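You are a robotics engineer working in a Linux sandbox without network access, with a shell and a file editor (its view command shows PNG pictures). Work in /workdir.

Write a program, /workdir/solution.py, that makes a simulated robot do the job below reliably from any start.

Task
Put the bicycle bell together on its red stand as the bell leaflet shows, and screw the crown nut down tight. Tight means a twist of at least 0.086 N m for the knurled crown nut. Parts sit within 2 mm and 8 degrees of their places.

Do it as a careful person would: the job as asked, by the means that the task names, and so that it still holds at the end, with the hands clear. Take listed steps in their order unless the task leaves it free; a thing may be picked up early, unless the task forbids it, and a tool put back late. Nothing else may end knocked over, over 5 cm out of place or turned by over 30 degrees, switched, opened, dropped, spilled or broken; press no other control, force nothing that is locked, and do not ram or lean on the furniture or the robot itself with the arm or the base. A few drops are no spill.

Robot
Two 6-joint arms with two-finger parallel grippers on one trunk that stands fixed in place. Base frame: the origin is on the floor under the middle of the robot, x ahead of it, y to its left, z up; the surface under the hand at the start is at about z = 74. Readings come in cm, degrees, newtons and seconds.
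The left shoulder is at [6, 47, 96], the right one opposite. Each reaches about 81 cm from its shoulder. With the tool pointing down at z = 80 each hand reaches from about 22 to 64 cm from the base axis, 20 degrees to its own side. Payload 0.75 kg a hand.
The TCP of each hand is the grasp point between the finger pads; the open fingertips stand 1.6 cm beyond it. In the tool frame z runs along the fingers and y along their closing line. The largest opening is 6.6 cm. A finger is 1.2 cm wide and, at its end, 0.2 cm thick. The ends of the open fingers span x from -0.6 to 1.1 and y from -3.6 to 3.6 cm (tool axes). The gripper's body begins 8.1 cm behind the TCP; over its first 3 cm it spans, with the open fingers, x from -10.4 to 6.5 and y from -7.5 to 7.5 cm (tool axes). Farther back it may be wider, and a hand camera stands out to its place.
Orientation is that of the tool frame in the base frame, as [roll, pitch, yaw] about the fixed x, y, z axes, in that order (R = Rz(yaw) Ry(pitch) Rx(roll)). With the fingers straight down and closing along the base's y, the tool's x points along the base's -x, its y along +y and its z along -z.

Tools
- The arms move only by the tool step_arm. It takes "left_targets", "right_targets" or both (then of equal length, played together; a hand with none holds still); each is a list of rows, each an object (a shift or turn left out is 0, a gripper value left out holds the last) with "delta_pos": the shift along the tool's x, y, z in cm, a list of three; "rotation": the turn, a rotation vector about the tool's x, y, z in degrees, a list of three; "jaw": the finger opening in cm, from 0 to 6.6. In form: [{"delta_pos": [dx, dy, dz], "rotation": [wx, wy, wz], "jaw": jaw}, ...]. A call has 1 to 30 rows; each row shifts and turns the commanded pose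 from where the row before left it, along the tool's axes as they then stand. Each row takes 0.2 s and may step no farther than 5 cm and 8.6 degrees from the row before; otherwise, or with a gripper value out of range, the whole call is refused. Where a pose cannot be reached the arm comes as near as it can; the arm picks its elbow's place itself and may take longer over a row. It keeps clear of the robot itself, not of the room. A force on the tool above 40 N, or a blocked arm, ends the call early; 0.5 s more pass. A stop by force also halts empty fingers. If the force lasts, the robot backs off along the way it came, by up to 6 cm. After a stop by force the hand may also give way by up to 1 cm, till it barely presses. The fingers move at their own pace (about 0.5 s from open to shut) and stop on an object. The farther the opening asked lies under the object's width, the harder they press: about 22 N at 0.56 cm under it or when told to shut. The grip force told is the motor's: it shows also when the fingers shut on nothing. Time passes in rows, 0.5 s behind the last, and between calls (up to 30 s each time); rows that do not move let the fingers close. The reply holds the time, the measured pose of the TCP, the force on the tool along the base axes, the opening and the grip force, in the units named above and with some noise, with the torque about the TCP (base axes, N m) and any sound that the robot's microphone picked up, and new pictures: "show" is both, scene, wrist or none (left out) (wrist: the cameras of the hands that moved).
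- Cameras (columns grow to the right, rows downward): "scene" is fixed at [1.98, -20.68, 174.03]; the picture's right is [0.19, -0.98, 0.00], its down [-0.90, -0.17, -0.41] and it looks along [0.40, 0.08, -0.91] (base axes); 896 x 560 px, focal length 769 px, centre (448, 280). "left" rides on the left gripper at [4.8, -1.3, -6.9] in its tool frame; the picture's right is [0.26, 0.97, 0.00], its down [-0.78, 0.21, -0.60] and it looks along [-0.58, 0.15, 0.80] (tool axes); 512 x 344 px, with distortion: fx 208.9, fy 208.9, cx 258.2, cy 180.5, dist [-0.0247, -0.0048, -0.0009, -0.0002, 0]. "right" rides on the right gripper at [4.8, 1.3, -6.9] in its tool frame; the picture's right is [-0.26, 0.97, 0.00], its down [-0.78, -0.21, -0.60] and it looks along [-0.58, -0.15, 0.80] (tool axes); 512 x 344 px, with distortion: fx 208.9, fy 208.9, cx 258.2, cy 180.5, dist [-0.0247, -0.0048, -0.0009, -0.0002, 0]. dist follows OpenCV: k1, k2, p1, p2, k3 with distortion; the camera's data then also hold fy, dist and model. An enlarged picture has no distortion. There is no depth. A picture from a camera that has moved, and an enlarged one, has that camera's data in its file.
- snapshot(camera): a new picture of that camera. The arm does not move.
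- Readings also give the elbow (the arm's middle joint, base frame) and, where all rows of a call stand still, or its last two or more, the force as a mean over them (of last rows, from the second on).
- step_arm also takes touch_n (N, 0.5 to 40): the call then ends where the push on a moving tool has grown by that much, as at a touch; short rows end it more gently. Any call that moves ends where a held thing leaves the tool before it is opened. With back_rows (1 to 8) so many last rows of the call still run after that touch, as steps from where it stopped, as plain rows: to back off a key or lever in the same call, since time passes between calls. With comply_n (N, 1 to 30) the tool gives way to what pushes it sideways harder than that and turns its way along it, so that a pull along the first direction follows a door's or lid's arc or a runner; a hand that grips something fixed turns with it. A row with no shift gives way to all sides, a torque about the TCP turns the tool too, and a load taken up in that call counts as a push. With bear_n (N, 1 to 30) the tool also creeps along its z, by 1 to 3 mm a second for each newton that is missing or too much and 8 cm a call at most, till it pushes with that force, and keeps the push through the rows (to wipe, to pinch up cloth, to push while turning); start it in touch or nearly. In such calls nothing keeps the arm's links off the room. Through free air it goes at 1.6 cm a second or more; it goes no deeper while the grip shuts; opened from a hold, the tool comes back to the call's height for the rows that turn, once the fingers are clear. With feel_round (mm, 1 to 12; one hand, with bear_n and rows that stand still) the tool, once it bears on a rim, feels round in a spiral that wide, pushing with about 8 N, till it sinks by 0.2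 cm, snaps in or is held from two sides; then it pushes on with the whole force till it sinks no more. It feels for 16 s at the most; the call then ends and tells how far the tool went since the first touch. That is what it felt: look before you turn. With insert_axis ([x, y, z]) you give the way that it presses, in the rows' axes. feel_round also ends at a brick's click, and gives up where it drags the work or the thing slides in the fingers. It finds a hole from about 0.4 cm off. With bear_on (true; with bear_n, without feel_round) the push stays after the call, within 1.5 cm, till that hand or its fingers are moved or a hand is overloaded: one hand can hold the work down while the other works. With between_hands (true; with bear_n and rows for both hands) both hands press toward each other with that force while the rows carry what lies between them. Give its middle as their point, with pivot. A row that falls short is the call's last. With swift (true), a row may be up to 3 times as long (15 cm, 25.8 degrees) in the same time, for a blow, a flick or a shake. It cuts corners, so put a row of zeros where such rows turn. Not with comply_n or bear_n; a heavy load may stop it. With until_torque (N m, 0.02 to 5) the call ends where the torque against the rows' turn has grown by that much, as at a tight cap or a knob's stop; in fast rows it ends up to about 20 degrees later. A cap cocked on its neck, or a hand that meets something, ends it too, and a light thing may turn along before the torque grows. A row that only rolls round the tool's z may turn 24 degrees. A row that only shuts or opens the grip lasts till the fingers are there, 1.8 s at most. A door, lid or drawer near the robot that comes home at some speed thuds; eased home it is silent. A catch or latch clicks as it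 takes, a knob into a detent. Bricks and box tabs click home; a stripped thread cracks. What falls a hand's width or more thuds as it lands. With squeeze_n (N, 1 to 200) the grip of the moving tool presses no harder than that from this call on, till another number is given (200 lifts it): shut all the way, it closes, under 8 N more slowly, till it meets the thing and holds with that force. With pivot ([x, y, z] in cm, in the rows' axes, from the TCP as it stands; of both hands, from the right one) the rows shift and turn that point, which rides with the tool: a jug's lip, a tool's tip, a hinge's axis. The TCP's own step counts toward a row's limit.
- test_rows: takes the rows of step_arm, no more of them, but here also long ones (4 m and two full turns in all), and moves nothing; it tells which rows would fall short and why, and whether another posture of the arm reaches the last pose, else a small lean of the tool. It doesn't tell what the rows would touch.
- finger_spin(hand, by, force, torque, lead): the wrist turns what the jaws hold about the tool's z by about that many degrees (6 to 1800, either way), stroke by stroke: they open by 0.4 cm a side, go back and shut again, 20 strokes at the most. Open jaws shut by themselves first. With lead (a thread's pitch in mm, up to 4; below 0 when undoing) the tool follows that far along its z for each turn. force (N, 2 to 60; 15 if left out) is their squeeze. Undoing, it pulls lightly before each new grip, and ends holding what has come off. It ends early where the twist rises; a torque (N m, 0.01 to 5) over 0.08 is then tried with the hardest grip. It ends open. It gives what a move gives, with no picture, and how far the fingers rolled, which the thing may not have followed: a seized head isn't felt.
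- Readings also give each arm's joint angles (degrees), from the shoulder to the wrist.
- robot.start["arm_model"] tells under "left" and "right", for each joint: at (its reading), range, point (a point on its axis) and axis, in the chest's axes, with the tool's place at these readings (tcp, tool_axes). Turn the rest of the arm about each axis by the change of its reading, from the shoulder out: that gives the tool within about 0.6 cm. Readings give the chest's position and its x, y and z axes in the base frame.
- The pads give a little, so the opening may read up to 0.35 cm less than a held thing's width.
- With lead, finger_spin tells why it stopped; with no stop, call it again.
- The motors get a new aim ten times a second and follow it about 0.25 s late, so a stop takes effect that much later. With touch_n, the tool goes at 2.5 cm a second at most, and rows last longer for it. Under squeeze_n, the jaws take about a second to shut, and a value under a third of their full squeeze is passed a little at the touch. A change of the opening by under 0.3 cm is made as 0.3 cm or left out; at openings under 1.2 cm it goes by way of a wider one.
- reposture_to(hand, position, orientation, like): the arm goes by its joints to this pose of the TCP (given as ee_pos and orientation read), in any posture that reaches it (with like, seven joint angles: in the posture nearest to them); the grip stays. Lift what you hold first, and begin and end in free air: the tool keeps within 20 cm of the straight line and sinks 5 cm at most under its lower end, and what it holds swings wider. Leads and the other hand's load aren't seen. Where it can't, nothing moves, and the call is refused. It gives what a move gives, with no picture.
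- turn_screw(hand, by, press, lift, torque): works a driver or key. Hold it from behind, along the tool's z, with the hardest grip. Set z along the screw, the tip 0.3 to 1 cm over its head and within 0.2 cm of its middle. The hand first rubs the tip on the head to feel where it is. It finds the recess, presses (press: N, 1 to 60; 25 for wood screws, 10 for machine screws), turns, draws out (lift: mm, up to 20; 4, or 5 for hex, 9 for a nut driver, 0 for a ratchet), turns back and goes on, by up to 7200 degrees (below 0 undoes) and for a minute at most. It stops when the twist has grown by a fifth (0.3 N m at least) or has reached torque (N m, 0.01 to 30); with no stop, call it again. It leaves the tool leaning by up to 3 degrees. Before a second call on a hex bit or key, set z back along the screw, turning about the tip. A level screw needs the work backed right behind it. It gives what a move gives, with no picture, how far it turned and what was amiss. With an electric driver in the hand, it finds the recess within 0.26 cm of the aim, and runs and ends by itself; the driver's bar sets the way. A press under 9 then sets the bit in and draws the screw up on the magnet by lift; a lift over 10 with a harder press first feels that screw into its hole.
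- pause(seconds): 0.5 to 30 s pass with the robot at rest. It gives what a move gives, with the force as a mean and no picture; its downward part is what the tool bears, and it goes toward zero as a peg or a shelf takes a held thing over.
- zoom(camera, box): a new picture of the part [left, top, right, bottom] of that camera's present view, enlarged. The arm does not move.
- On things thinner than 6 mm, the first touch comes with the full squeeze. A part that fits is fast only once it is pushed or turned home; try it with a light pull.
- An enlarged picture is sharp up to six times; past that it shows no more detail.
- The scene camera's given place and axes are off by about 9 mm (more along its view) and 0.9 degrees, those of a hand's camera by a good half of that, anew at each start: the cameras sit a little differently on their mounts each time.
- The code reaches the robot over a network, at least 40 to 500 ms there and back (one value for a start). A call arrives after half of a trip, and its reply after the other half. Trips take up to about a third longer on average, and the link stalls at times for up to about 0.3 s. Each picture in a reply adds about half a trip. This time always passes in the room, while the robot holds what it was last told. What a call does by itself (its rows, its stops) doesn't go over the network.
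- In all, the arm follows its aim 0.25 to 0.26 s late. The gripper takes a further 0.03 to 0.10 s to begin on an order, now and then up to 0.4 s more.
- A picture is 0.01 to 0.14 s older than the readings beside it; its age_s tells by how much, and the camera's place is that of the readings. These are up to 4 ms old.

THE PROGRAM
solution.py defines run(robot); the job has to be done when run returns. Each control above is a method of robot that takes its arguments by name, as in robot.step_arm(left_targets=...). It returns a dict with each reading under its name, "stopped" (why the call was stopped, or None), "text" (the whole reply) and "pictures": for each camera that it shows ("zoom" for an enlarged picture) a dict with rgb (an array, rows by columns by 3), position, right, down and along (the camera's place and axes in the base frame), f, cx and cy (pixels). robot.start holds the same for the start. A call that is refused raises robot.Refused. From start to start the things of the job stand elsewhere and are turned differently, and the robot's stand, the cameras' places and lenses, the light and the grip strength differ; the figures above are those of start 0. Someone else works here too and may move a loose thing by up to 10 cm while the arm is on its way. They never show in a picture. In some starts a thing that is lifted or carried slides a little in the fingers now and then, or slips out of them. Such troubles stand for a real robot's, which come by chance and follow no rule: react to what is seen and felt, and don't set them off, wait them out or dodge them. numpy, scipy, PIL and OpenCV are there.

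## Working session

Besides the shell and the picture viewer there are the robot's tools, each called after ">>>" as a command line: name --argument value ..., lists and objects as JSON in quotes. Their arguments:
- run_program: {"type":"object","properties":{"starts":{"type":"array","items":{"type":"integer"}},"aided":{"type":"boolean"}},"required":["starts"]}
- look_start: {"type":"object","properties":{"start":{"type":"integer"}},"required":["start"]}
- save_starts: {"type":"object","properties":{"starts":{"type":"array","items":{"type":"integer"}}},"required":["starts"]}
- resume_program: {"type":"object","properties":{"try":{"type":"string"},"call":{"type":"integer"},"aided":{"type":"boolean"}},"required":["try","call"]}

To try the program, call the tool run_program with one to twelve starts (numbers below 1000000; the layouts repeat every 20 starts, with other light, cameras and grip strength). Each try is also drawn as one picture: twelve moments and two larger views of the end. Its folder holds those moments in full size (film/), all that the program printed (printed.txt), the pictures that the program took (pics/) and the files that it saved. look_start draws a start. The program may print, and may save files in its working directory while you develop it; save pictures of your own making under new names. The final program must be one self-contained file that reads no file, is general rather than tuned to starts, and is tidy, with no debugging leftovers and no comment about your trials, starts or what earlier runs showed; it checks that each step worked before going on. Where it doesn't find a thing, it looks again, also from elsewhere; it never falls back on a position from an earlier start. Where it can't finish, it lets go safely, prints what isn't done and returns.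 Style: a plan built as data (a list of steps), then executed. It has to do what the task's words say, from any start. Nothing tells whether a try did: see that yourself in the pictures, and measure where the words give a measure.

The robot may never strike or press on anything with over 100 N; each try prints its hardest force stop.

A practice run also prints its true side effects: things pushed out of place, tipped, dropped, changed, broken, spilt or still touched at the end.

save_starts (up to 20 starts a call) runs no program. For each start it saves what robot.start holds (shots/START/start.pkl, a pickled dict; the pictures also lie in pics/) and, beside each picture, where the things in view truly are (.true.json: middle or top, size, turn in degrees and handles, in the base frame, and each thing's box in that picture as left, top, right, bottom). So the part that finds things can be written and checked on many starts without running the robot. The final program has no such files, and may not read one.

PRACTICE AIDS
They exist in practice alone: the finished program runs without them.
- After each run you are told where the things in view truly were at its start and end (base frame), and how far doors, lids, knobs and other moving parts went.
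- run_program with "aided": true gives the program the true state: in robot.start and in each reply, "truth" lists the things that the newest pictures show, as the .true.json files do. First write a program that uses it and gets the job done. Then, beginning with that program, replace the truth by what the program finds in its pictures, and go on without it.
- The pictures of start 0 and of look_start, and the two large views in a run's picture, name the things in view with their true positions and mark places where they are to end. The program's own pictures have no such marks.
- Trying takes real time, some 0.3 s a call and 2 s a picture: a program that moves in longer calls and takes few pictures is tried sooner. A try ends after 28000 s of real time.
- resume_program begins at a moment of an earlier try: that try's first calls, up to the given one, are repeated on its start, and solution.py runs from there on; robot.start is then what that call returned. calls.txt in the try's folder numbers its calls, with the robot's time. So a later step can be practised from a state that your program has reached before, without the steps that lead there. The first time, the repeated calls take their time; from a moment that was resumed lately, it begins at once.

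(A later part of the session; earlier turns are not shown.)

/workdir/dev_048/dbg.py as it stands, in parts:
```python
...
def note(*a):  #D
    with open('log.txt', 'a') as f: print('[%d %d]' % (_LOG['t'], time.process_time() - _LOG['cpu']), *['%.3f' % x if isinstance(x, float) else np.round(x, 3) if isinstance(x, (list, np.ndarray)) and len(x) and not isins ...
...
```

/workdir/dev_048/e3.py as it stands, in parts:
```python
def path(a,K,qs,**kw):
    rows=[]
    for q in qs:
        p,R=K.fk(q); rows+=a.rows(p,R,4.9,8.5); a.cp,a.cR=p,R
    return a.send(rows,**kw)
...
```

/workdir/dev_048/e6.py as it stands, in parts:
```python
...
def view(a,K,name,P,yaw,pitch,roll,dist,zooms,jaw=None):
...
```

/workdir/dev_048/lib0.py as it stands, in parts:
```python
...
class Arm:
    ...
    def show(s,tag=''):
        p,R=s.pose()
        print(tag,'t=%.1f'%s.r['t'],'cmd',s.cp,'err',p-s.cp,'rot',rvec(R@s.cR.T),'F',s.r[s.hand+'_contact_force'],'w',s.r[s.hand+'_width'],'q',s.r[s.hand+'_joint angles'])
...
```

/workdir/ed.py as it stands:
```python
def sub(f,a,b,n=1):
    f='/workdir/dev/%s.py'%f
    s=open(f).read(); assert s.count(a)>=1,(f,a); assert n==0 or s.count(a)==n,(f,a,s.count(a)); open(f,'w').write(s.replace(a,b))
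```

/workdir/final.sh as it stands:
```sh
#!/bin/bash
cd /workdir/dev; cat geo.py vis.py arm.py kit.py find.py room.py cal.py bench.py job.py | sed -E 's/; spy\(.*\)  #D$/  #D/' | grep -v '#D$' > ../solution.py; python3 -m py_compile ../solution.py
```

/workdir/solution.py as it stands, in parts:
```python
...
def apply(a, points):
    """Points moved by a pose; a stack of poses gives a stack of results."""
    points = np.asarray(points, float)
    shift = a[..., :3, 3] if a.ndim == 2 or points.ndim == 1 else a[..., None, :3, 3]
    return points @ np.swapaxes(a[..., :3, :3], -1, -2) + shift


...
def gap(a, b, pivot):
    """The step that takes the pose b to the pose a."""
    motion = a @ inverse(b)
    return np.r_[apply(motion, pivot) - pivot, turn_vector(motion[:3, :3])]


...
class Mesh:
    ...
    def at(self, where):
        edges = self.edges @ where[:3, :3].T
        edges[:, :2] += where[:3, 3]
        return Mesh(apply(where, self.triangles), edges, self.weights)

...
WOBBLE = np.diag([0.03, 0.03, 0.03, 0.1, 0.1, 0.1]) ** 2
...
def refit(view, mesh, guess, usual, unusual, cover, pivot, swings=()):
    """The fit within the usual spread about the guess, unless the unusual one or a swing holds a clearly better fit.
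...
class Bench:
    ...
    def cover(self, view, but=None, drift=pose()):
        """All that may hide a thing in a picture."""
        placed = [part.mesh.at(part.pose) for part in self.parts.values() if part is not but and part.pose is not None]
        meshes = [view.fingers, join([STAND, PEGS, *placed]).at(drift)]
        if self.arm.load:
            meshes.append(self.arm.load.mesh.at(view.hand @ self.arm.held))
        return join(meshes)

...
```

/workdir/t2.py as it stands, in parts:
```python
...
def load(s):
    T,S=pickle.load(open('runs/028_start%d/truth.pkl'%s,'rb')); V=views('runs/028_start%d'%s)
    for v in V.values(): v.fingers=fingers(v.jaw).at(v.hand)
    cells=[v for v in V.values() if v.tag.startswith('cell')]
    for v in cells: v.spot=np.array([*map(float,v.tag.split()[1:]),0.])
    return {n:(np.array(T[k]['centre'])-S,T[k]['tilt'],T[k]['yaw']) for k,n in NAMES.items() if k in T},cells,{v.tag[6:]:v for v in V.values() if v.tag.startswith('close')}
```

```bash
cd /workdir && python3 - <<'E'
from ed import sub
sub('bench', """        match = refit(view, part.mesh, guess, usual + WOBBLE, unusual, self.cover(view, part, drift),
                      apply(guess, part.mouth), part.swings)
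        show(view, part.mesh.at(match.pose), '%s %.2f' % (part.name, match.score), view.fingers)  #D
        note('look', part.name, _LOG['refit'], gap(match.pose, guess, middle))  #D
        return match
""", """        cover, pivot = self.cover(view, part, drift), apply(guess, part.mouth)
        match = refit(view, part.mesh, guess, usual + WOBBLE, unusual, cover, pivot, part.swings)  #D
        show(view, part.mesh.at(match.pose), '%s %.2f' % (part.name, match.score), view.fingers)  #D
        note('look', part.name, _LOG['refit'], gap(match.pose, guess, middle)); return match  #D
        return refit(view, part.mesh, guess, usual + WOBBLE, unusual, cover, pivot, part.swings)
""")
E
./final.sh && python3 unused.py; awk 'length>120' solution.py | wc -l; grep -n "_LOG\|note(\|spy(\|truth\|pickle\|open(" solution.py; diff solution.py final_048.py; cp solution.py final_048.py; rm -rf dev_048; cp -r dev dev_048; grep -n -B2 -A1 "^ *return [a-z_]*$" solution.py | grep -A1 -E "^[0-9]+- +([a-z_]+) = " | head -60
```

```text
unused def run
undefined []
0
1429,1430c1429,1431
<         cover, pivot = self.cover(view, part, drift), apply(guess, part.mouth)
<         return refit(view, part.mesh, guess, usual + WOBBLE, unusual, cover, pivot, part.swings)
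---
>         match = refit(view, part.mesh, guess, usual + WOBBLE, unusual, self.cover(view, part, drift),
>                       apply(guess, part.mouth), part.swings)
>         return match
38-    result = np.zeros(np.broadcast_shapes(np.shape(position)[:-1], np.shape(axes)[:-2]) + (4, 4))
39-    result[..., :3, :3], result[..., :3, 3], result[..., 3, 3] = axes, position, 1
--
487-        distance = np.minimum(distance, np.maximum.reduce([z + behind, back - x, x - front, y - half]) - 0.3)
488:    return distance
--
1456-        moved = np.linalg.norm(apply(match.pose, part.cloud) - apply(arm.held, part.cloud), axis=1).max()
1457-        arm.held = match.pose
```

>>> run_program --starts '[922,924,925,927,929,930,931,932,934,935,936,939]' --aided false

```text
start 922: the program ran to its end; ended at 2418 s after 1536 calls; force stops 0; side effects: none; picture: runs/048_start922/film.png
truly, at the start (base frame, cm): thumb lever middle [47.8, -31.8, 75.3], turned 126.0 degrees; return spring middle [52.2, -23.5, 75.2], turned -10.0 degrees; white gear middle [35.5, 7.5, 75.9], turned -90.0 degrees; brass pinion middle [35.5, 15.0, 76.0], turned -90.0 degrees; green rotor middle [43.5, 8.5, 76.2], turned -90.0 degrees; striker ring middle [43.8, 16.0, 75.9], turned -90.0 degrees; striker ring middle [50.6, 16.0, 75.9], turned -90.0 degrees; chrome dome middle [31.5, -28.1, 75.9], turned -7.0 degrees; knurled crown nut middle [47.6, 6.4, 75.5], turned 13.0 degrees; bell stand middle [44.0, -4.0, 79.7], turned -90.0 degrees; bell board middle [43.0, -4.0, 75.1], turned -90.0 degrees
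truly, at the end (base frame, cm): thumb lever middle [41.4, -5.4, 81.8], turned -89.0 degrees; white gear middle [43.8, -2.6, 81.5], turned -59.0 degrees; brass pinion middle [43.9, -4.1, 81.7], turned 15.0 degrees; green rotor middle [43.9, -4.1, 82.5], turned -91.0 degrees; striker ring middle [43.9, -2.6, 82.5], turned -45.0 degrees; chrome dome middle [43.9, -4.1, 82.7], turned -122.0 degrees; knurled crown nut middle [43.9, -4.1, 84.4], turned 18.0 degrees; cage nut middle [54.0, -56.5, 76.1], turned -90.0 degrees; cage nut middle [54.0, -63.0, 76.1], turned -90.0 degrees; dust shield middle [60.5, -56.5, 75.9], turned -90.0 degrees; worn pulley middle [55.0, -70.5, 76.1], turned -90.0 degrees; dust shield middle [60.5, -63.0, 75.9], turned -90.0 degrees
The bell is put together and its nut is tight.

start 924: the program ran to its end; ended at 2155 s after 1284 calls; force stops 0; side effects: none; picture: runs/048_start924/film.png
truly, at the start (base frame, cm): thumb lever middle [54.6, -5.7, 75.6], turned -37.0 degrees; return spring middle [55.4, -13.0, 75.2], turned 174.0 degrees; white gear middle [35.5, 7.5, 75.9], turned -90.0 degrees; brass pinion middle [35.5, 15.0, 76.0], turned -90.0 degrees; green rotor middle [43.5, 8.5, 76.2], turned -90.0 degrees; striker ring middle [43.8, 16.0, 75.9], turned -90.0 degrees; striker ring middle [50.6, 16.0, 75.9], turned -90.0 degrees; chrome dome middle [46.7, -22.7, 76.0], turned 78.0 degrees; knurled crown nut middle [50.5, 6.4, 75.5], turned 95.0 degrees; bell stand middle [44.0, -4.0, 79.7], turned -90.0 degrees; bell board middle [43.0, -4.0, 75.1], turned -90.0 degrees; bell leaflet middle [70.0, -31.5, 87.3], turned -90.0 degrees
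truly, at the end (base frame, cm): thumb lever middle [41.5, -5.5, 81.8], turned -87.0 degrees; white gear middle [43.9, -2.7, 81.5], turned -59.0 degrees; brass pinion middle [44.0, -4.2, 81.7], turned -38.0 degrees; green rotor middle [44.0, -4.2, 82.5], turned -89.0 degrees; striker ring middle [43.9, -2.7, 82.5], turned -45.0 degrees; striker ring middle [44.0, -5.6, 82.5], turned 157.0 degrees; chrome dome middle [44.0, -4.2, 82.7], turned -63.0 degrees; knurled crown nut middle [44.0, -4.2, 84.4], turned -4.0 degrees; cage nut middle [54.0, -56.5, 76.1], turned -90.0 degrees; cage nut middle [54.0, -63.0, 76.1], turned -90.0 degrees; dust shield middle [60.5, -56.5, 75.9], turned -90.0 degrees; worn pulley middle [55.0, -70.5, 76.1], turned -90.0 degrees; dust shield middle [60.5, -63.0, 75.9], turned -90.0 degrees
Setback (start the nut): the nut is not where it was expected
Setback (start the nut): the nut has shifted in the fingers
The bell is put together and its nut is tight.

start 925: the program ran to its end; ended at 2842 s after 1750 calls; force stops 0; side effects: none; picture: runs/048_start925/film.png
truly, at the start (base frame, cm): thumb lever middle [39.5, -28.3, 74.7], turned 163.0 degrees; return spring middle [35.1, -11.7, 75.2], turned 140.0 degrees; white gear middle [40.5, 12.5, 75.9], turned -90.0 degrees; brass pinion middle [40.5, 20.0, 76.0], turned -90.0 degrees; green rotor middle [48.5, 13.5, 76.2], turned -90.0 degrees; striker ring middle [48.8, 21.0, 75.9], turned -90.0 degrees; striker ring middle [55.6, 21.0, 75.9], turned -90.0 degrees; chrome dome middle [59.5, -10.1, 76.0], turned 110.0 degrees; knurled crown nut middle [40.1, -5.8, 75.5], turned -83.0 degrees; bell stand middle [49.0, 1.0, 79.7], turned -90.0 degrees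; bell board middle [48.0, 1.0, 75.1], turned -90.0 degrees
truly, at the end (base frame, cm): thumb lever middle [46.5, -0.3, 81.8], turned -88.0 degrees; white gear middle [48.8, 2.5, 81.5], turned -24.0 degrees; brass pinion middle [48.9, 1.0, 81.7], turned 15.0 degrees; green rotor middle [48.9, 1.0, 82.5], turned -90.0 degrees; striker ring middle [49.0, 2.4, 82.5], turned -48.0 degrees; striker ring middle [49.0, -0.4, 82.5], turned 162.0 degrees; chrome dome middle [49.0, 1.0, 82.7], turned 93.0 degrees; knurled crown nut middle [48.9, 1.0, 84.4], turned 138.0 degrees; cage nut middle [59.0, -51.5, 76.1], turned -90.0 degrees; cage nut middle [59.0, -58.0, 76.1], turned -90.0 degrees; worn pulley middle [60.0, -65.5, 76.1], turned -90.0 degrees; dust shield middle [65.5, -51.5, 75.9], turned -90.0 degrees
Setback (fit the lever): the lever lies badly in the fingers
Setback (fit the lever): the lever lies badly in the fingers
Setback (fit the lever): the lever lies badly in the fingers
The bell is put together and its nut is tight.

start 927: the program ran to its end; ended at 2038 s after 1284 calls; force stops 0; side effects: none; picture: runs/048_start927/film.png
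truly, at the start (base frame, cm): thumb lever middle [42.9, -19.5, 75.6], turned 160.0 degrees; return spring middle [51.6, 1.8, 74.9], turned -164.0 degrees; white gear middle [30.5, 17.5, 75.9], turned -90.0 degrees; brass pinion middle [30.5, 25.0, 76.0], turned -90.0 degrees; green rotor middle [38.5, 18.5, 76.2], turned -90.0 degrees; striker ring middle [38.8, 26.0, 75.9], turned -90.0 degrees; striker ring middle [45.6, 26.0, 75.9], turned -90.0 degrees; chrome dome middle [46.0, -7.4, 76.0], turned 126.0 degrees; knurled crown nut middle [49.8, -15.1, 75.5], turned -171.0 degrees; bell stand middle [39.0, 6.0, 79.7], turned -90.0 degrees; bell board middle [38.0, 6.0, 75.1], turned -90.0 degrees; bell leaflet middle [65.0, -21.5, 87.3], turned -90.0 degrees; orange t-shirt middle [68.7, 11.5, 76.6], its own corners (two of the hem, then the upper outer ends) [[66.4, 17.0, 74.6], [71.1, 14.5, 74.2], [65.3, 10.6, 74.1], [83.3, 11.7, 74.7]], the middle of its top edge [72.5, 7.6, 74.2], 20% lying open; folded orange t-shirt middle [67.5, 34.2, 77.1], turned -89.0 degrees; folded orange t-shirt middle [68.0, 34.8, 75.0], turned -91.0 degrees
truly, at the end (base frame, cm): thumb lever middle [36.5, 4.8, 81.8], turned -88.0 degrees; white gear middle [38.8, 7.6, 81.5], turned 8.0 degrees; brass pinion middle [38.9, 6.2, 81.7], turned 98.0 degrees; green rotor middle [38.9, 6.2, 82.5], turned -92.0 degrees; striker ring middle [39.0, 7.7, 82.5], turned -47.0 degrees; striker ring middle [38.8, 4.7, 82.5], turned -1.0 degrees; chrome dome middle [38.9, 6.1, 82.7], turned -179.0 degrees; knurled crown nut middle [38.9, 6.1, 84.4], turned -154.0 degrees; cage nut middle [49.0, -46.5, 76.1], turned -90.0 degrees; cage nut middle [49.0, -53.0, 76.1], turned -90.0 degrees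; worn pulley middle [50.0, -60.5, 76.1], turned -90.0 degrees; dust shield middle [55.5, -46.5, 75.9], turned -90.0 degrees; dust shield middle [55.5, -53.0, 75.9], turned -90.0 degrees; dust shield middle [62.0, -46.5, 75.9], turned -90.0 degrees; dust shield middle [62.0, -53.0, 75.9], turned -90.0 degrees; derailleur stand middle [61.5, -65.5, 79.6], turned -90.0 degrees
The bell is put together and its nut is tight.

start 929: the program ran to its end; ended at 2290 s after 1368 calls; force stops 0; side effects: none; picture: runs/048_start929/film.png
truly, at the start (base frame, cm): thumb lever middle [41.9, 15.3, 75.6], turned 164.0 degrees; return spring middle [29.2, -6.6, 74.3], turned 100.0 degrees; white gear middle [35.5, 7.5, 75.9], turned -90.0 degrees; brass pinion middle [35.5, 15.0, 76.0], turned -90.0 degrees; green rotor middle [43.5, 8.5, 76.2], turned -90.0 degrees; striker ring middle [43.8, 16.0, 75.9], turned -90.0 degrees; striker ring middle [50.6, 16.0, 75.9], turned -90.0 degrees; chrome dome middle [44.3, -16.4, 76.0], turned -107.0 degrees; knurled crown nut middle [28.8, -13.2, 74.6], turned 167.0 degrees; bell stand middle [44.0, -4.0, 79.7], turned -90.0 degrees; bell board middle [43.0, -4.0, 75.1], turned -90.0 degrees
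truly, at the end (base frame, cm): thumb lever middle [41.4, -5.4, 81.8], turned -90.0 degrees; white gear middle [43.8, -2.6, 81.5], turned -58.0 degrees; brass pinion middle [43.9, -4.1, 81.7], turned 14.0 degrees; green rotor middle [43.9, -4.1, 82.5], turned -89.0 degrees; striker ring middle [43.8, -2.6, 82.5], turned -45.0 degrees; striker ring middle [44.0, -5.6, 82.5], turned 158.0 degrees; chrome dome middle [43.9, -4.1, 82.7], turned 103.0 degrees; knurled crown nut middle [43.9, -4.1, 84.4], turned -9.0 degrees; cage nut middle [54.0, -56.5, 76.1], turned -90.0 degrees; cage nut middle [54.0, -63.0, 76.1], turned -90.0 degrees; dust shield middle [60.5, -56.5, 75.9], turned -90.0 degrees; worn pulley middle [55.0, -70.5, 76.1], turned -90.0 degrees; dust shield middle [60.5, -63.0, 75.9], turned -90.0 degrees
The bell is put together and its nut is tight.

start 930: the program ran to its end; ended at 2154 s after 1388 calls; force stops 0; side effects: none; picture: runs/048_start930/film.png
truly, at the start (base frame, cm): thumb lever middle [41.2, -15.7, 75.6], turned -110.0 degrees; return spring middle [31.0, -6.1, 75.2], turned 13.0 degrees; white gear middle [35.5, 7.5, 75.9], turned -90.0 degrees; brass pinion middle [35.5, 15.0, 76.0], turned -90.0 degrees; green rotor middle [43.5, 8.5, 76.2], turned -90.0 degrees; striker ring middle [43.8, 16.0, 75.9], turned -90.0 degrees; striker ring middle [50.6, 16.0, 75.9], turned -90.0 degrees; chrome dome middle [31.7, -34.1, 75.1], turned -58.0 degrees; knurled crown nut middle [35.9, -19.0, 76.4], turned -169.0 degrees; bell stand middle [44.0, -4.0, 79.7], turned -90.0 degrees; bell board middle [43.0, -4.0, 75.1], turned -90.0 degrees; bell leaflet middle [70.0, -31.5, 87.3], turned -90.0 degrees
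truly, at the end (base frame, cm): thumb lever middle [41.4, -5.5, 81.8], turned -89.0 degrees; return spring middle [43.8, -5.8, 81.7], turned 0.0 degrees; white gear middle [43.7, -2.6, 81.5], turned -73.0 degrees; brass pinion middle [43.9, -4.2, 81.7], turned 16.0 degrees; green rotor middle [43.8, -4.2, 82.5], turned -89.0 degrees; striker ring middle [43.8, -2.7, 82.5], turned -45.0 degrees; striker ring middle [43.8, -5.7, 82.5], turned 157.0 degrees; chrome dome middle [43.8, -4.1, 82.7], turned 167.0 degrees; knurled crown nut middle [43.8, -4.1, 84.4], turned 54.0 degrees; cage nut middle [54.0, -56.5, 76.1], turned -90.0 degrees; cage nut middle [54.0, -63.0, 76.1], turned -90.0 degrees; dust shield middle [60.5, -56.5, 75.9], turned -90.0 degrees; worn pulley middle [55.0, -70.5, 76.1], turned -90.0 degrees; dust shield middle [60.5, -63.0, 75.9], turned -90.0 degrees
The bell is put together and its nut is tight.

start 931: the program ran to its end; ended at 2342 s after 1470 calls; force stops 0; side effects: none; picture: runs/048_start931/film.png
truly, at the start (base frame, cm): thumb lever middle [52.1, 10.3, 75.6], turned -127.0 degrees; return spring middle [44.3, -29.9, 75.2], turned 75.0 degrees; white gear middle [35.5, 7.5, 75.9], turned -90.0 degrees; brass pinion middle [35.5, 15.0, 76.0], turned -90.0 degrees; green rotor middle [43.5, 8.5, 76.2], turned -90.0 degrees; striker ring middle [43.8, 16.0, 75.9], turned -90.0 degrees; striker ring middle [50.6, 16.0, 75.9], turned -90.0 degrees; chrome dome middle [51.2, -16.2, 76.0], turned 28.0 degrees; knurled crown nut middle [31.8, -2.5, 75.5], turned 27.0 degrees; bell stand middle [44.0, -4.0, 79.7], turned -90.0 degrees; bell board middle [43.0, -4.0, 75.1], turned -90.0 degrees;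 folded orange t-shirt middle [72.5, 24.2, 77.1], turned -89.0 degrees; folded orange t-shirt middle [73.0, 24.9, 75.0], turned -91.0 degrees
truly, at the end (base frame, cm): thumb lever middle [41.4, -5.4, 81.8], turned -88.0 degrees; green rotor middle [43.9, -4.1, 82.5], turned -87.0 degrees; striker ring middle [43.8, -2.6, 82.5], turned -44.0 degrees; striker ring middle [43.9, -5.5, 82.5], turned 158.0 degrees; chrome dome middle [43.9, -4.1, 82.7], turned 27.0 degrees; knurled crown nut middle [43.9, -4.1, 84.4], turned 66.0 degrees; cage nut middle [54.0, -56.5, 76.1], turned -90.0 degrees; cage nut middle [54.0, -63.0, 76.1], turned -90.0 degrees; dust shield middle [60.5, -56.5, 75.9], turned -90.0 degrees; worn pulley middle [55.0, -70.5, 76.1], turned -90.0 degrees; dust shield middle [60.5, -63.0, 75.9], turned -90.0 degrees
Setback (fit the lever): the lever lies badly in the fingers
Setback (fit the lever): stopped in row 20 (left hand): the held thing left the tool; the commanded pose 
The bell is put together and its nut is tight.

start 932: the program ran to its end; ended at 1910 s after 1222 calls; force stops 0; side effects: none; picture: runs/048_start932/film.png
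truly, at the start (base frame, cm): thumb lever middle [33.2, -21.3, 75.2], turned -121.0 degrees; return spring middle [32.7, -10.2, 75.2], turned 137.0 degrees; white gear middle [35.5, 17.5, 75.9], turned -90.0 degrees; brass pinion middle [35.5, 25.0, 76.0], turned -90.0 degrees; green rotor middle [43.5, 18.5, 76.2], turned -90.0 degrees; striker ring middle [43.8, 26.0, 75.9], turned -90.0 degrees; striker ring middle [50.6, 26.0, 75.9], turned -90.0 degrees; chrome dome middle [52.2, 20.0, 76.0], turned -71.0 degrees; knurled crown nut middle [42.1, -11.1, 75.5], turned 121.0 degrees; bell stand middle [44.0, 6.0, 79.7], turned -90.0 degrees; bell board middle [43.0, 6.0, 75.1], turned -90.0 degrees
truly, at the end (base frame, cm): thumb lever middle [41.4, 4.8, 81.8], turned -91.0 degrees; white gear middle [43.8, 7.6, 81.5], turned 7.0 degrees; brass pinion middle [43.9, 6.1, 81.7], turned 95.0 degrees; green rotor middle [43.9, 6.1, 82.5], turned -90.0 degrees; striker ring middle [43.9, 7.6, 82.5], turned -45.0 degrees; striker ring middle [44.0, 4.6, 82.5], turned -1.0 degrees; chrome dome middle [43.9, 6.1, 82.7], turned -94.0 degrees; knurled crown nut middle [43.9, 6.1, 84.4], turned 18.0 degrees; cage nut middle [54.0, -46.5, 76.1], turned -90.0 degrees; cage nut middle [54.0, -53.0, 76.1], turned -90.0 degrees; worn pulley middle [55.0, -60.5, 76.1], turned -90.0 degrees; dust shield middle [60.5, -46.5, 75.9], turned -90.0 degrees; dust shield middle [60.5, -53.0, 75.9], turned -90.0 degrees; pulley middle [55.5, -69.0, 76.1], turned -90.0 degrees
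The bell is put together and its nut is tight.

start 934: the program ran to its end; ended at 3124 s after 1535 calls; force stops 0; side effects: none; picture: runs/048_start934/film.png
truly, at the start (base frame, cm): thumb lever middle [29.9, -3.8, 75.6], turned 77.0 degrees; return spring middle [35.7, -37.2, 74.3], turned -97.0 degrees; white gear middle [30.5, 2.5, 75.9], turned -90.0 degrees; brass pinion middle [30.5, 10.0, 76.0], turned -90.0 degrees; green rotor middle [38.5, 3.5, 76.2], turned -90.0 degrees; striker ring middle [38.8, 11.0, 75.9], turned -90.0 degrees; striker ring middle [45.6, 11.0, 75.9], turned -90.0 degrees; chrome dome middle [45.0, -34.3, 76.0], turned -135.0 degrees; knurled crown nut middle [52.7, -12.0, 74.8], turned -85.0 degrees; bell stand middle [39.0, -9.0, 79.7], turned -90.0 degrees; bell board middle [38.0, -9.0, 75.1], turned -90.0 degrees; folded orange t-shirt middle [67.5, 19.2, 77.1], turned -89.0 degrees; folded orange t-shirt middle [68.0, 19.8, 75.0], turned -91.0 degrees; orange t-shirt middle [68.7, -3.5, 76.6], its own corners (two of the hem, then the upper outer ends) [[66.4, 2.0, 74.6], [71.1, -0.5, 74.2], [65.3, -4.4, 74.1], [83.3, -3.3, 74.7]], the middle of its top edge [72.5, -7.4, 74.2], 20% lying open
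truly, at the end (base frame, cm): thumb lever middle [36.4, -10.4, 81.8], turned -90.0 degrees; brass pinion middle [38.9, -9.1, 81.7], turned -94.0 degrees; green rotor middle [38.9, -9.1, 82.5], turned -89.0 degrees; striker ring middle [38.9, -7.5, 82.5], turned -45.0 degrees; striker ring middle [38.9, -10.6, 82.5], turned 158.0 degrees; chrome dome middle [38.9, -9.0, 82.7], turned 49.0 degrees; knurled crown nut middle [38.9, -9.1, 84.4], turned -52.0 degrees; cage nut middle [49.0, -61.5, 76.1], turned -90.0 degrees; dust shield middle [55.5, -61.5, 75.9], turned -90.0 degrees; bell leaflet middle [65.0, -36.5, 87.3], turned -90.0 degrees; dust shield middle [55.5, -68.0, 75.9], turned -90.0 degrees; worn pulley middle [50.0, -75.5, 76.1], turned -90.0 degrees; dust shield middle [62.0, -61.5, 75.9], turned -90.0 degrees
Setback (start the nut): stopped in row 22 (right hand): the held thing left the tool; the commanded pose
Setback (start the nut): stopped in row 16 (right hand): the held thing left the tool; the commanded pose
The bell is put together and its nut is tight.

start 935: the program ran to its end; ended at 2200 s after 1378 calls; force stops 0; side effects: none; picture: runs/048_start935/film.png
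truly, at the start (base frame, cm): thumb lever middle [49.3, 13.0, 75.6], turned -156.0 degrees; return spring middle [32.1, -20.3, 75.2], turned -13.0 degrees; white gear middle [35.5, 7.5, 75.9], turned -90.0 degrees; brass pinion middle [35.5, 15.0, 76.0], turned -90.0 degrees; green rotor middle [43.5, 8.5, 76.2], turned -90.0 degrees; striker ring middle [43.8, 16.0, 75.9], turned -90.0 degrees; striker ring middle [50.6, 16.0, 75.9], turned -90.0 degrees; chrome dome middle [56.3, 2.8, 75.9], turned 71.0 degrees; knurled crown nut middle [50.6, -17.0, 75.5], turned -35.0 degrees; bell stand middle [44.0, -4.0, 79.7], turned -90.0 degrees; bell board middle [43.0, -4.0, 75.1], turned -90.0 degrees
truly, at the end (base frame, cm): thumb lever middle [41.4, -5.5, 81.8], turned -89.0 degrees; return spring middle [43.8, -5.8, 81.7], turned 0.0 degrees; white gear middle [43.8, -2.7, 81.5], turned -58.0 degrees; brass pinion middle [43.9, -4.1, 81.7], turned -14.0 degrees; green rotor middle [43.9, -4.1, 82.5], turned -89.0 degrees; striker ring middle [43.8, -2.6, 82.5], turned -44.0 degrees; striker ring middle [43.8, -5.6, 82.5], turned 157.0 degrees; chrome dome middle [43.9, -4.1, 82.7], turned 25.0 degrees; knurled crown nut middle [43.9, -4.2, 84.4], turned 38.0 degrees; cage nut middle [54.0, -56.5, 76.1], turned -90.0 degrees; cage nut middle [54.0, -63.0, 76.1], turned -90.0 degrees; dust shield middle [60.5, -56.5, 75.9], turned -90.0 degrees; worn pulley middle [55.0, -70.5, 76.1], turned -90.0 degrees; dust shield middle [60.5, -63.0, 75.9], turned -90.0 degrees
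Setback (start the nut): the nut has shifted in the fingers
Setback (start the nut): stopped in row 9 (right hand): the held thing left the tool; the commanded pose 
The bell is put together and its nut is tight.

start 936: the program ran to its end; ended at 8996 s after 5423 calls; force stops 0; side effects: none; picture: runs/048_start936/film.png
truly, at the start (base frame, cm): thumb lever middle [43.5, -25.6, 75.5], turned -2.0 degrees; white gear middle [40.5, 12.5, 75.9], turned -90.0 degrees; brass pinion middle [40.5, 20.0, 76.0], turned -90.0 degrees; green rotor middle [48.5, 13.5, 76.2], turned -90.0 degrees; striker ring middle [48.8, 21.0, 75.9], turned -90.0 degrees; striker ring middle [55.6, 21.0, 75.9], turned -90.0 degrees; chrome dome middle [36.1, 6.0, 76.0], turned -169.0 degrees; knurled crown nut middle [36.8, -16.9, 75.5], turned -153.0 degrees; bell stand middle [49.0, 1.0, 79.7], turned -90.0 degrees; bell board middle [48.0, 1.0, 75.1], turned -90.0 degrees
truly, at the end (base frame, cm): thumb lever middle [46.5, -0.4, 81.8], turned -89.0 degrees; return spring middle [48.9, -0.7, 81.7], turned -179.0 degrees; white gear middle [48.9, 2.5, 81.6], turned -10.0 degrees; brass pinion middle [49.0, 0.9, 81.7], turned 15.0 degrees; green rotor middle [49.0, 1.0, 82.6], turned -88.0 degrees; striker ring middle [48.9, 2.6, 82.4], turned -45.0 degrees; striker ring middle [70.6, 0.2, 74.2], turned -56.0 degrees; chrome dome middle [36.1, 6.0, 76.0], turned -169.0 degrees; knurled crown nut middle [36.8, -16.9, 75.5], turned -153.0 degrees; cage nut middle [59.0, -51.5, 76.1], turned -90.0 degrees; cage nut middle [59.0, -58.0, 76.1], turned -90.0 degrees; worn pulley middle [60.0, -65.5, 76.1], turned -90.0 degrees
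Setback (fit the second ring): stopped in row 30 (left hand): the held thing left the tool; the commanded pose 
Setback (fit the second ring): the second ring was not found
Setback (fit the second ring): the second ring was not found
Setback (fit the second ring): the second ring was not found
Setback (fit the second ring): the second ring was not found
Setback (fit the second ring): the second ring was not found
Setback (fit the second ring): the second ring was not found
Setback (fit the second ring): the second ring was not found
Setback (fit the second ring): the second ring was not found
Setback (fit the second ring): the second ring was not found
Setback (fit the second ring): the second ring has moved
Setback (fit the second ring): the second ring is not where it was expected
Setback (fit the second ring): the second ring was not found
Setback (fit the second ring): the second ring was not found
Setback (fit the second ring): the second ring was not found
Setback (fit the second ring): the second ring was not found
Setback (fit the second ring): the second ring was not found
Setback (fit the second ring): the fingers missed the second ring
Setback (fit the second ring): the second ring was not found
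Setback (fit the second ring): the second ring was not found
Not done: fit the second ring, check the rotor again, check the lever once more, fit the dome, start the nut, screw the nut down tight

start 939: the program ran to its end; ended at 2335 s after 1256 calls; force stops 0; side effects: none; picture: runs/048_start939/film.png
truly, at the start (base frame, cm): thumb lever middle [29.5, -4.8, 75.5], turned 165.0 degrees; return spring middle [53.8, -6.6, 75.2], turned -67.0 degrees; white gear middle [35.5, 7.5, 75.9], turned -90.0 degrees; brass pinion middle [35.5, 15.0, 76.0], turned -90.0 degrees; green rotor middle [43.5, 8.5, 76.2], turned -90.0 degrees; striker ring middle [43.8, 16.0, 75.9], turned -90.0 degrees; striker ring middle [50.6, 16.0, 75.9], turned -90.0 degrees; chrome dome middle [41.3, -21.7, 76.0], turned -127.0 degrees; knurled crown nut middle [53.9, -16.0, 75.5], turned 94.0 degrees; bell stand middle [44.0, -4.0, 79.7], turned -90.0 degrees; bell board middle [43.0, -4.0, 75.1], turned -90.0 degrees; bell leaflet middle [70.0, -31.5, 87.3], turned -90.0 degrees
truly, at the end (base frame, cm): thumb lever middle [41.4, -5.4, 81.8], turned -89.0 degrees; white gear middle [43.8, -2.6, 81.6], turned -61.0 degrees; brass pinion middle [43.9, -4.1, 81.7], turned 62.0 degrees; green rotor middle [43.9, -4.1, 82.5], turned -89.0 degrees; striker ring middle [43.9, -2.6, 82.5], turned -46.0 degrees; striker ring middle [43.8, -5.7, 82.5], turned 157.0 degrees; chrome dome middle [43.9, -4.1, 82.7], turned 149.0 degrees; knurled crown nut middle [43.9, -4.1, 84.4], turned 118.0 degrees; cage nut middle [54.0, -56.5, 76.1], turned -90.0 degrees; cage nut middle [54.0, -63.0, 76.1], turned -90.0 degrees; dust shield middle [60.5, -56.5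, 75.9], turned -90.0 degrees; worn pulley middle [55.0, -70.5, 76.1], turned -90.0 degrees; dust shield middle [60.5, -63.0, 75.9], turned -90.0 degrees
The bell is put together and its nut is tight.
```

View /workdir/runs/048_start936/film.png

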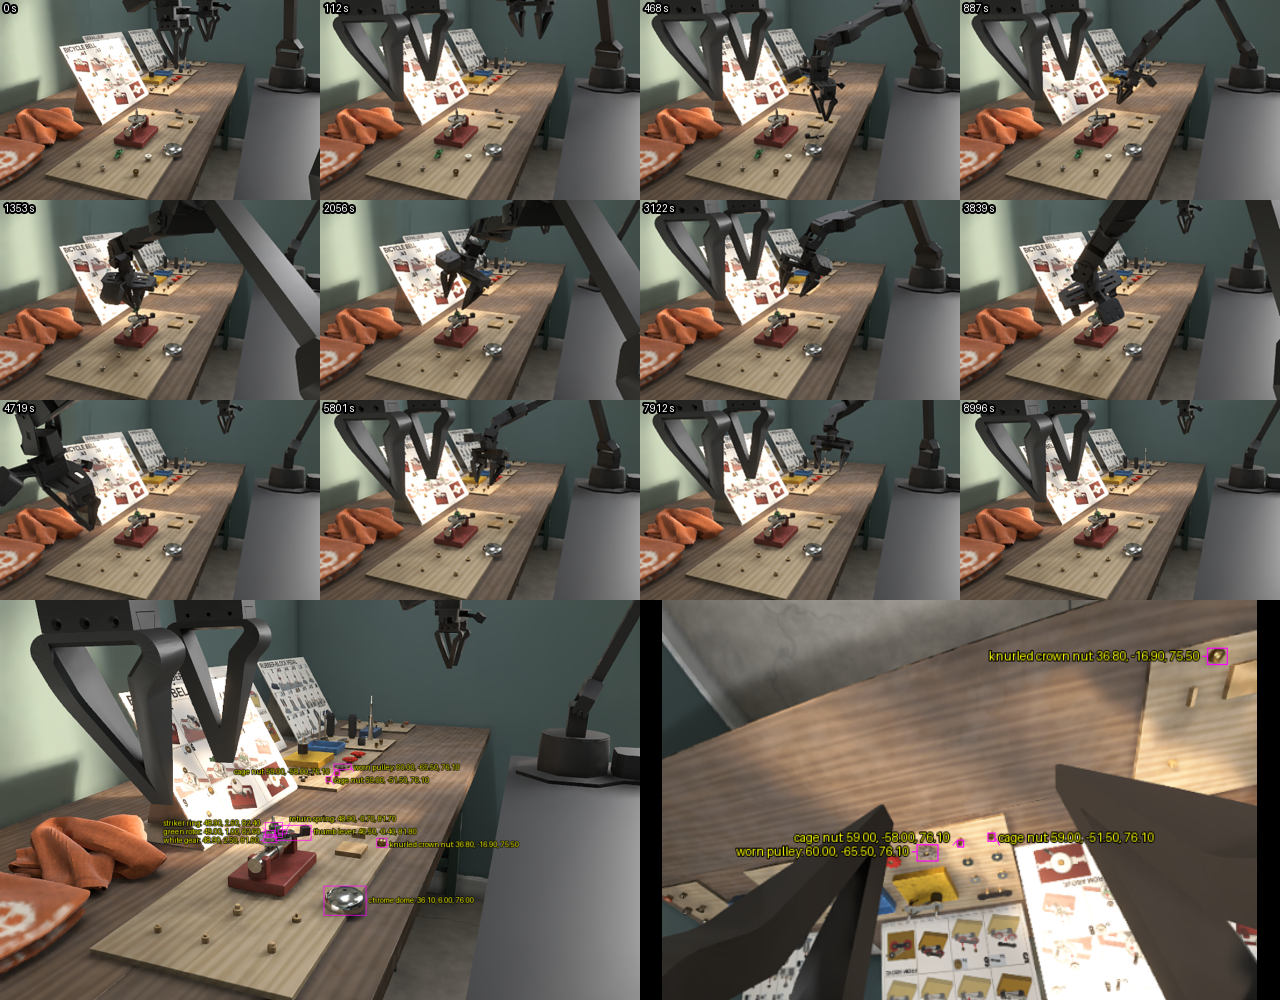

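```bash
cd /workdir; ls runs/048_start931 | head; ls runs/048_start931/pics | wc -l; ls runs/048_start931/pics | tail -5; tail -5 runs/048_start931/calls.txt | cut -c1-250; cat raw.py; cat runs/048_start931/pics/$(ls runs/048_start931/pics | grep json | tail -1)
```

```text
calls.txt
film
film.png
pics
printed.txt
solution.py
462
978_zoom.png
988_zoom.json
988_zoom.png
989_zoom.json
989_zoom.png
1466 2333.6 s reposture_to
1467 2334.7 s pause
1468 2340.1 s step_arm
1469 2340.8 s reposture_to
1470 2341.9 s pause
# raw views by time: raw.py run t0 t1 [cols] [w]
import sys,pickle,cv2,numpy as np
run,t0,t1=sys.argv[1],float(sys.argv[2]),float(sys.argv[3]); cols=int(sys.argv[4]) if len(sys.argv)>4 else 3; w=int(sys.argv[5]) if len(sys.argv)>5 else 512
f=open('runs/%s/views.pkl'%run,'rb'); ims=[]
while True:
    try: d=pickle.load(f)
    except EOFError: break
    if t0<=d['t']<=t1:
        im=cv2.imdecode(d['png'],1)[:,:,::-1]; im=(255*(im/255.)**.75).astype(np.uint8); im=cv2.resize(im,(w,w*346//512),interpolation=cv2.INTER_CUBIC)
        cv2.putText(im,'%d t%d'%(d['n'],d['t']),(4,im.shape[0]-6),0,.5,(255,255,0),1,cv2.LINE_AA); ims.append(im)
ims+=[np.zeros_like(ims[0])]*(-len(ims)%cols)
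cv2.imwrite('pics/b.png',np.vstack([np.hstack(ims[i:i+cols]) for i in range(0,len(ims),cols)]))
{"position": [45.47, -2.82, 93.42], "right": [-0.9632, -0.2419, 0.117], "down": [-0.2173, 0.9574, 0.19], "along": [-0.158, 0.1576, -0.9748], "f": 1251.2, "cx": 260.9, "cy": 333.0, "age_s": 0.033}
```

```bash
cd /workdir && cat > inner.py <<'E'
# last pictures of the open bell: inner.py RUN S...
import sys,glob,json,cv2,numpy as np,os
rows=[]
for s in sys.argv[2:]:
    d='runs/%s_start%s/pics/'%(sys.argv[1],s)
    fs=sorted(glob.glob(d+'*_zoom.png'),key=lambda f:int(os.path.basename(f).split('_')[0]))
    got=[]
    for f in fs:
        j=json.load(open(f[:-3]+'json'))
        if not 540<j['f']<760: continue
        im=cv2.imread(f); b,g,r=cv2.GaussianBlur(im,(0,0),1.5).astype(float).transpose(2,0,1)
        if ((g>1.35*r+4)&(g>1.2*b)).sum()>500: got.append((f,im))
    for f,im in got[-2:]:
        im=(255*(im/255.)**.7).astype(np.uint8)[:,70:-70].copy()
        cv2.putText(im,'%s %s'%(s,os.path.basename(f)[:-9]),(4,16),0,.55,(0,255,255),1,cv2.LINE_AA); rows.append(im)
cols=4
rows=[cv2.resize(r,(372,344)) for r in rows]; rows+=[np.zeros_like(rows[0])]*(-len(rows)%cols)
cv2.imwrite('pics/b.png',np.vstack([np.hstack(rows[i:i+cols]) for i in range(0,len(rows),cols)]))
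E
python3 inner.py 048 922 924 925 927 929 930; cp pics/b.png pics/c.png; python3 inner.py 048 931 932 934 935 939
```

```text
(no output)
```

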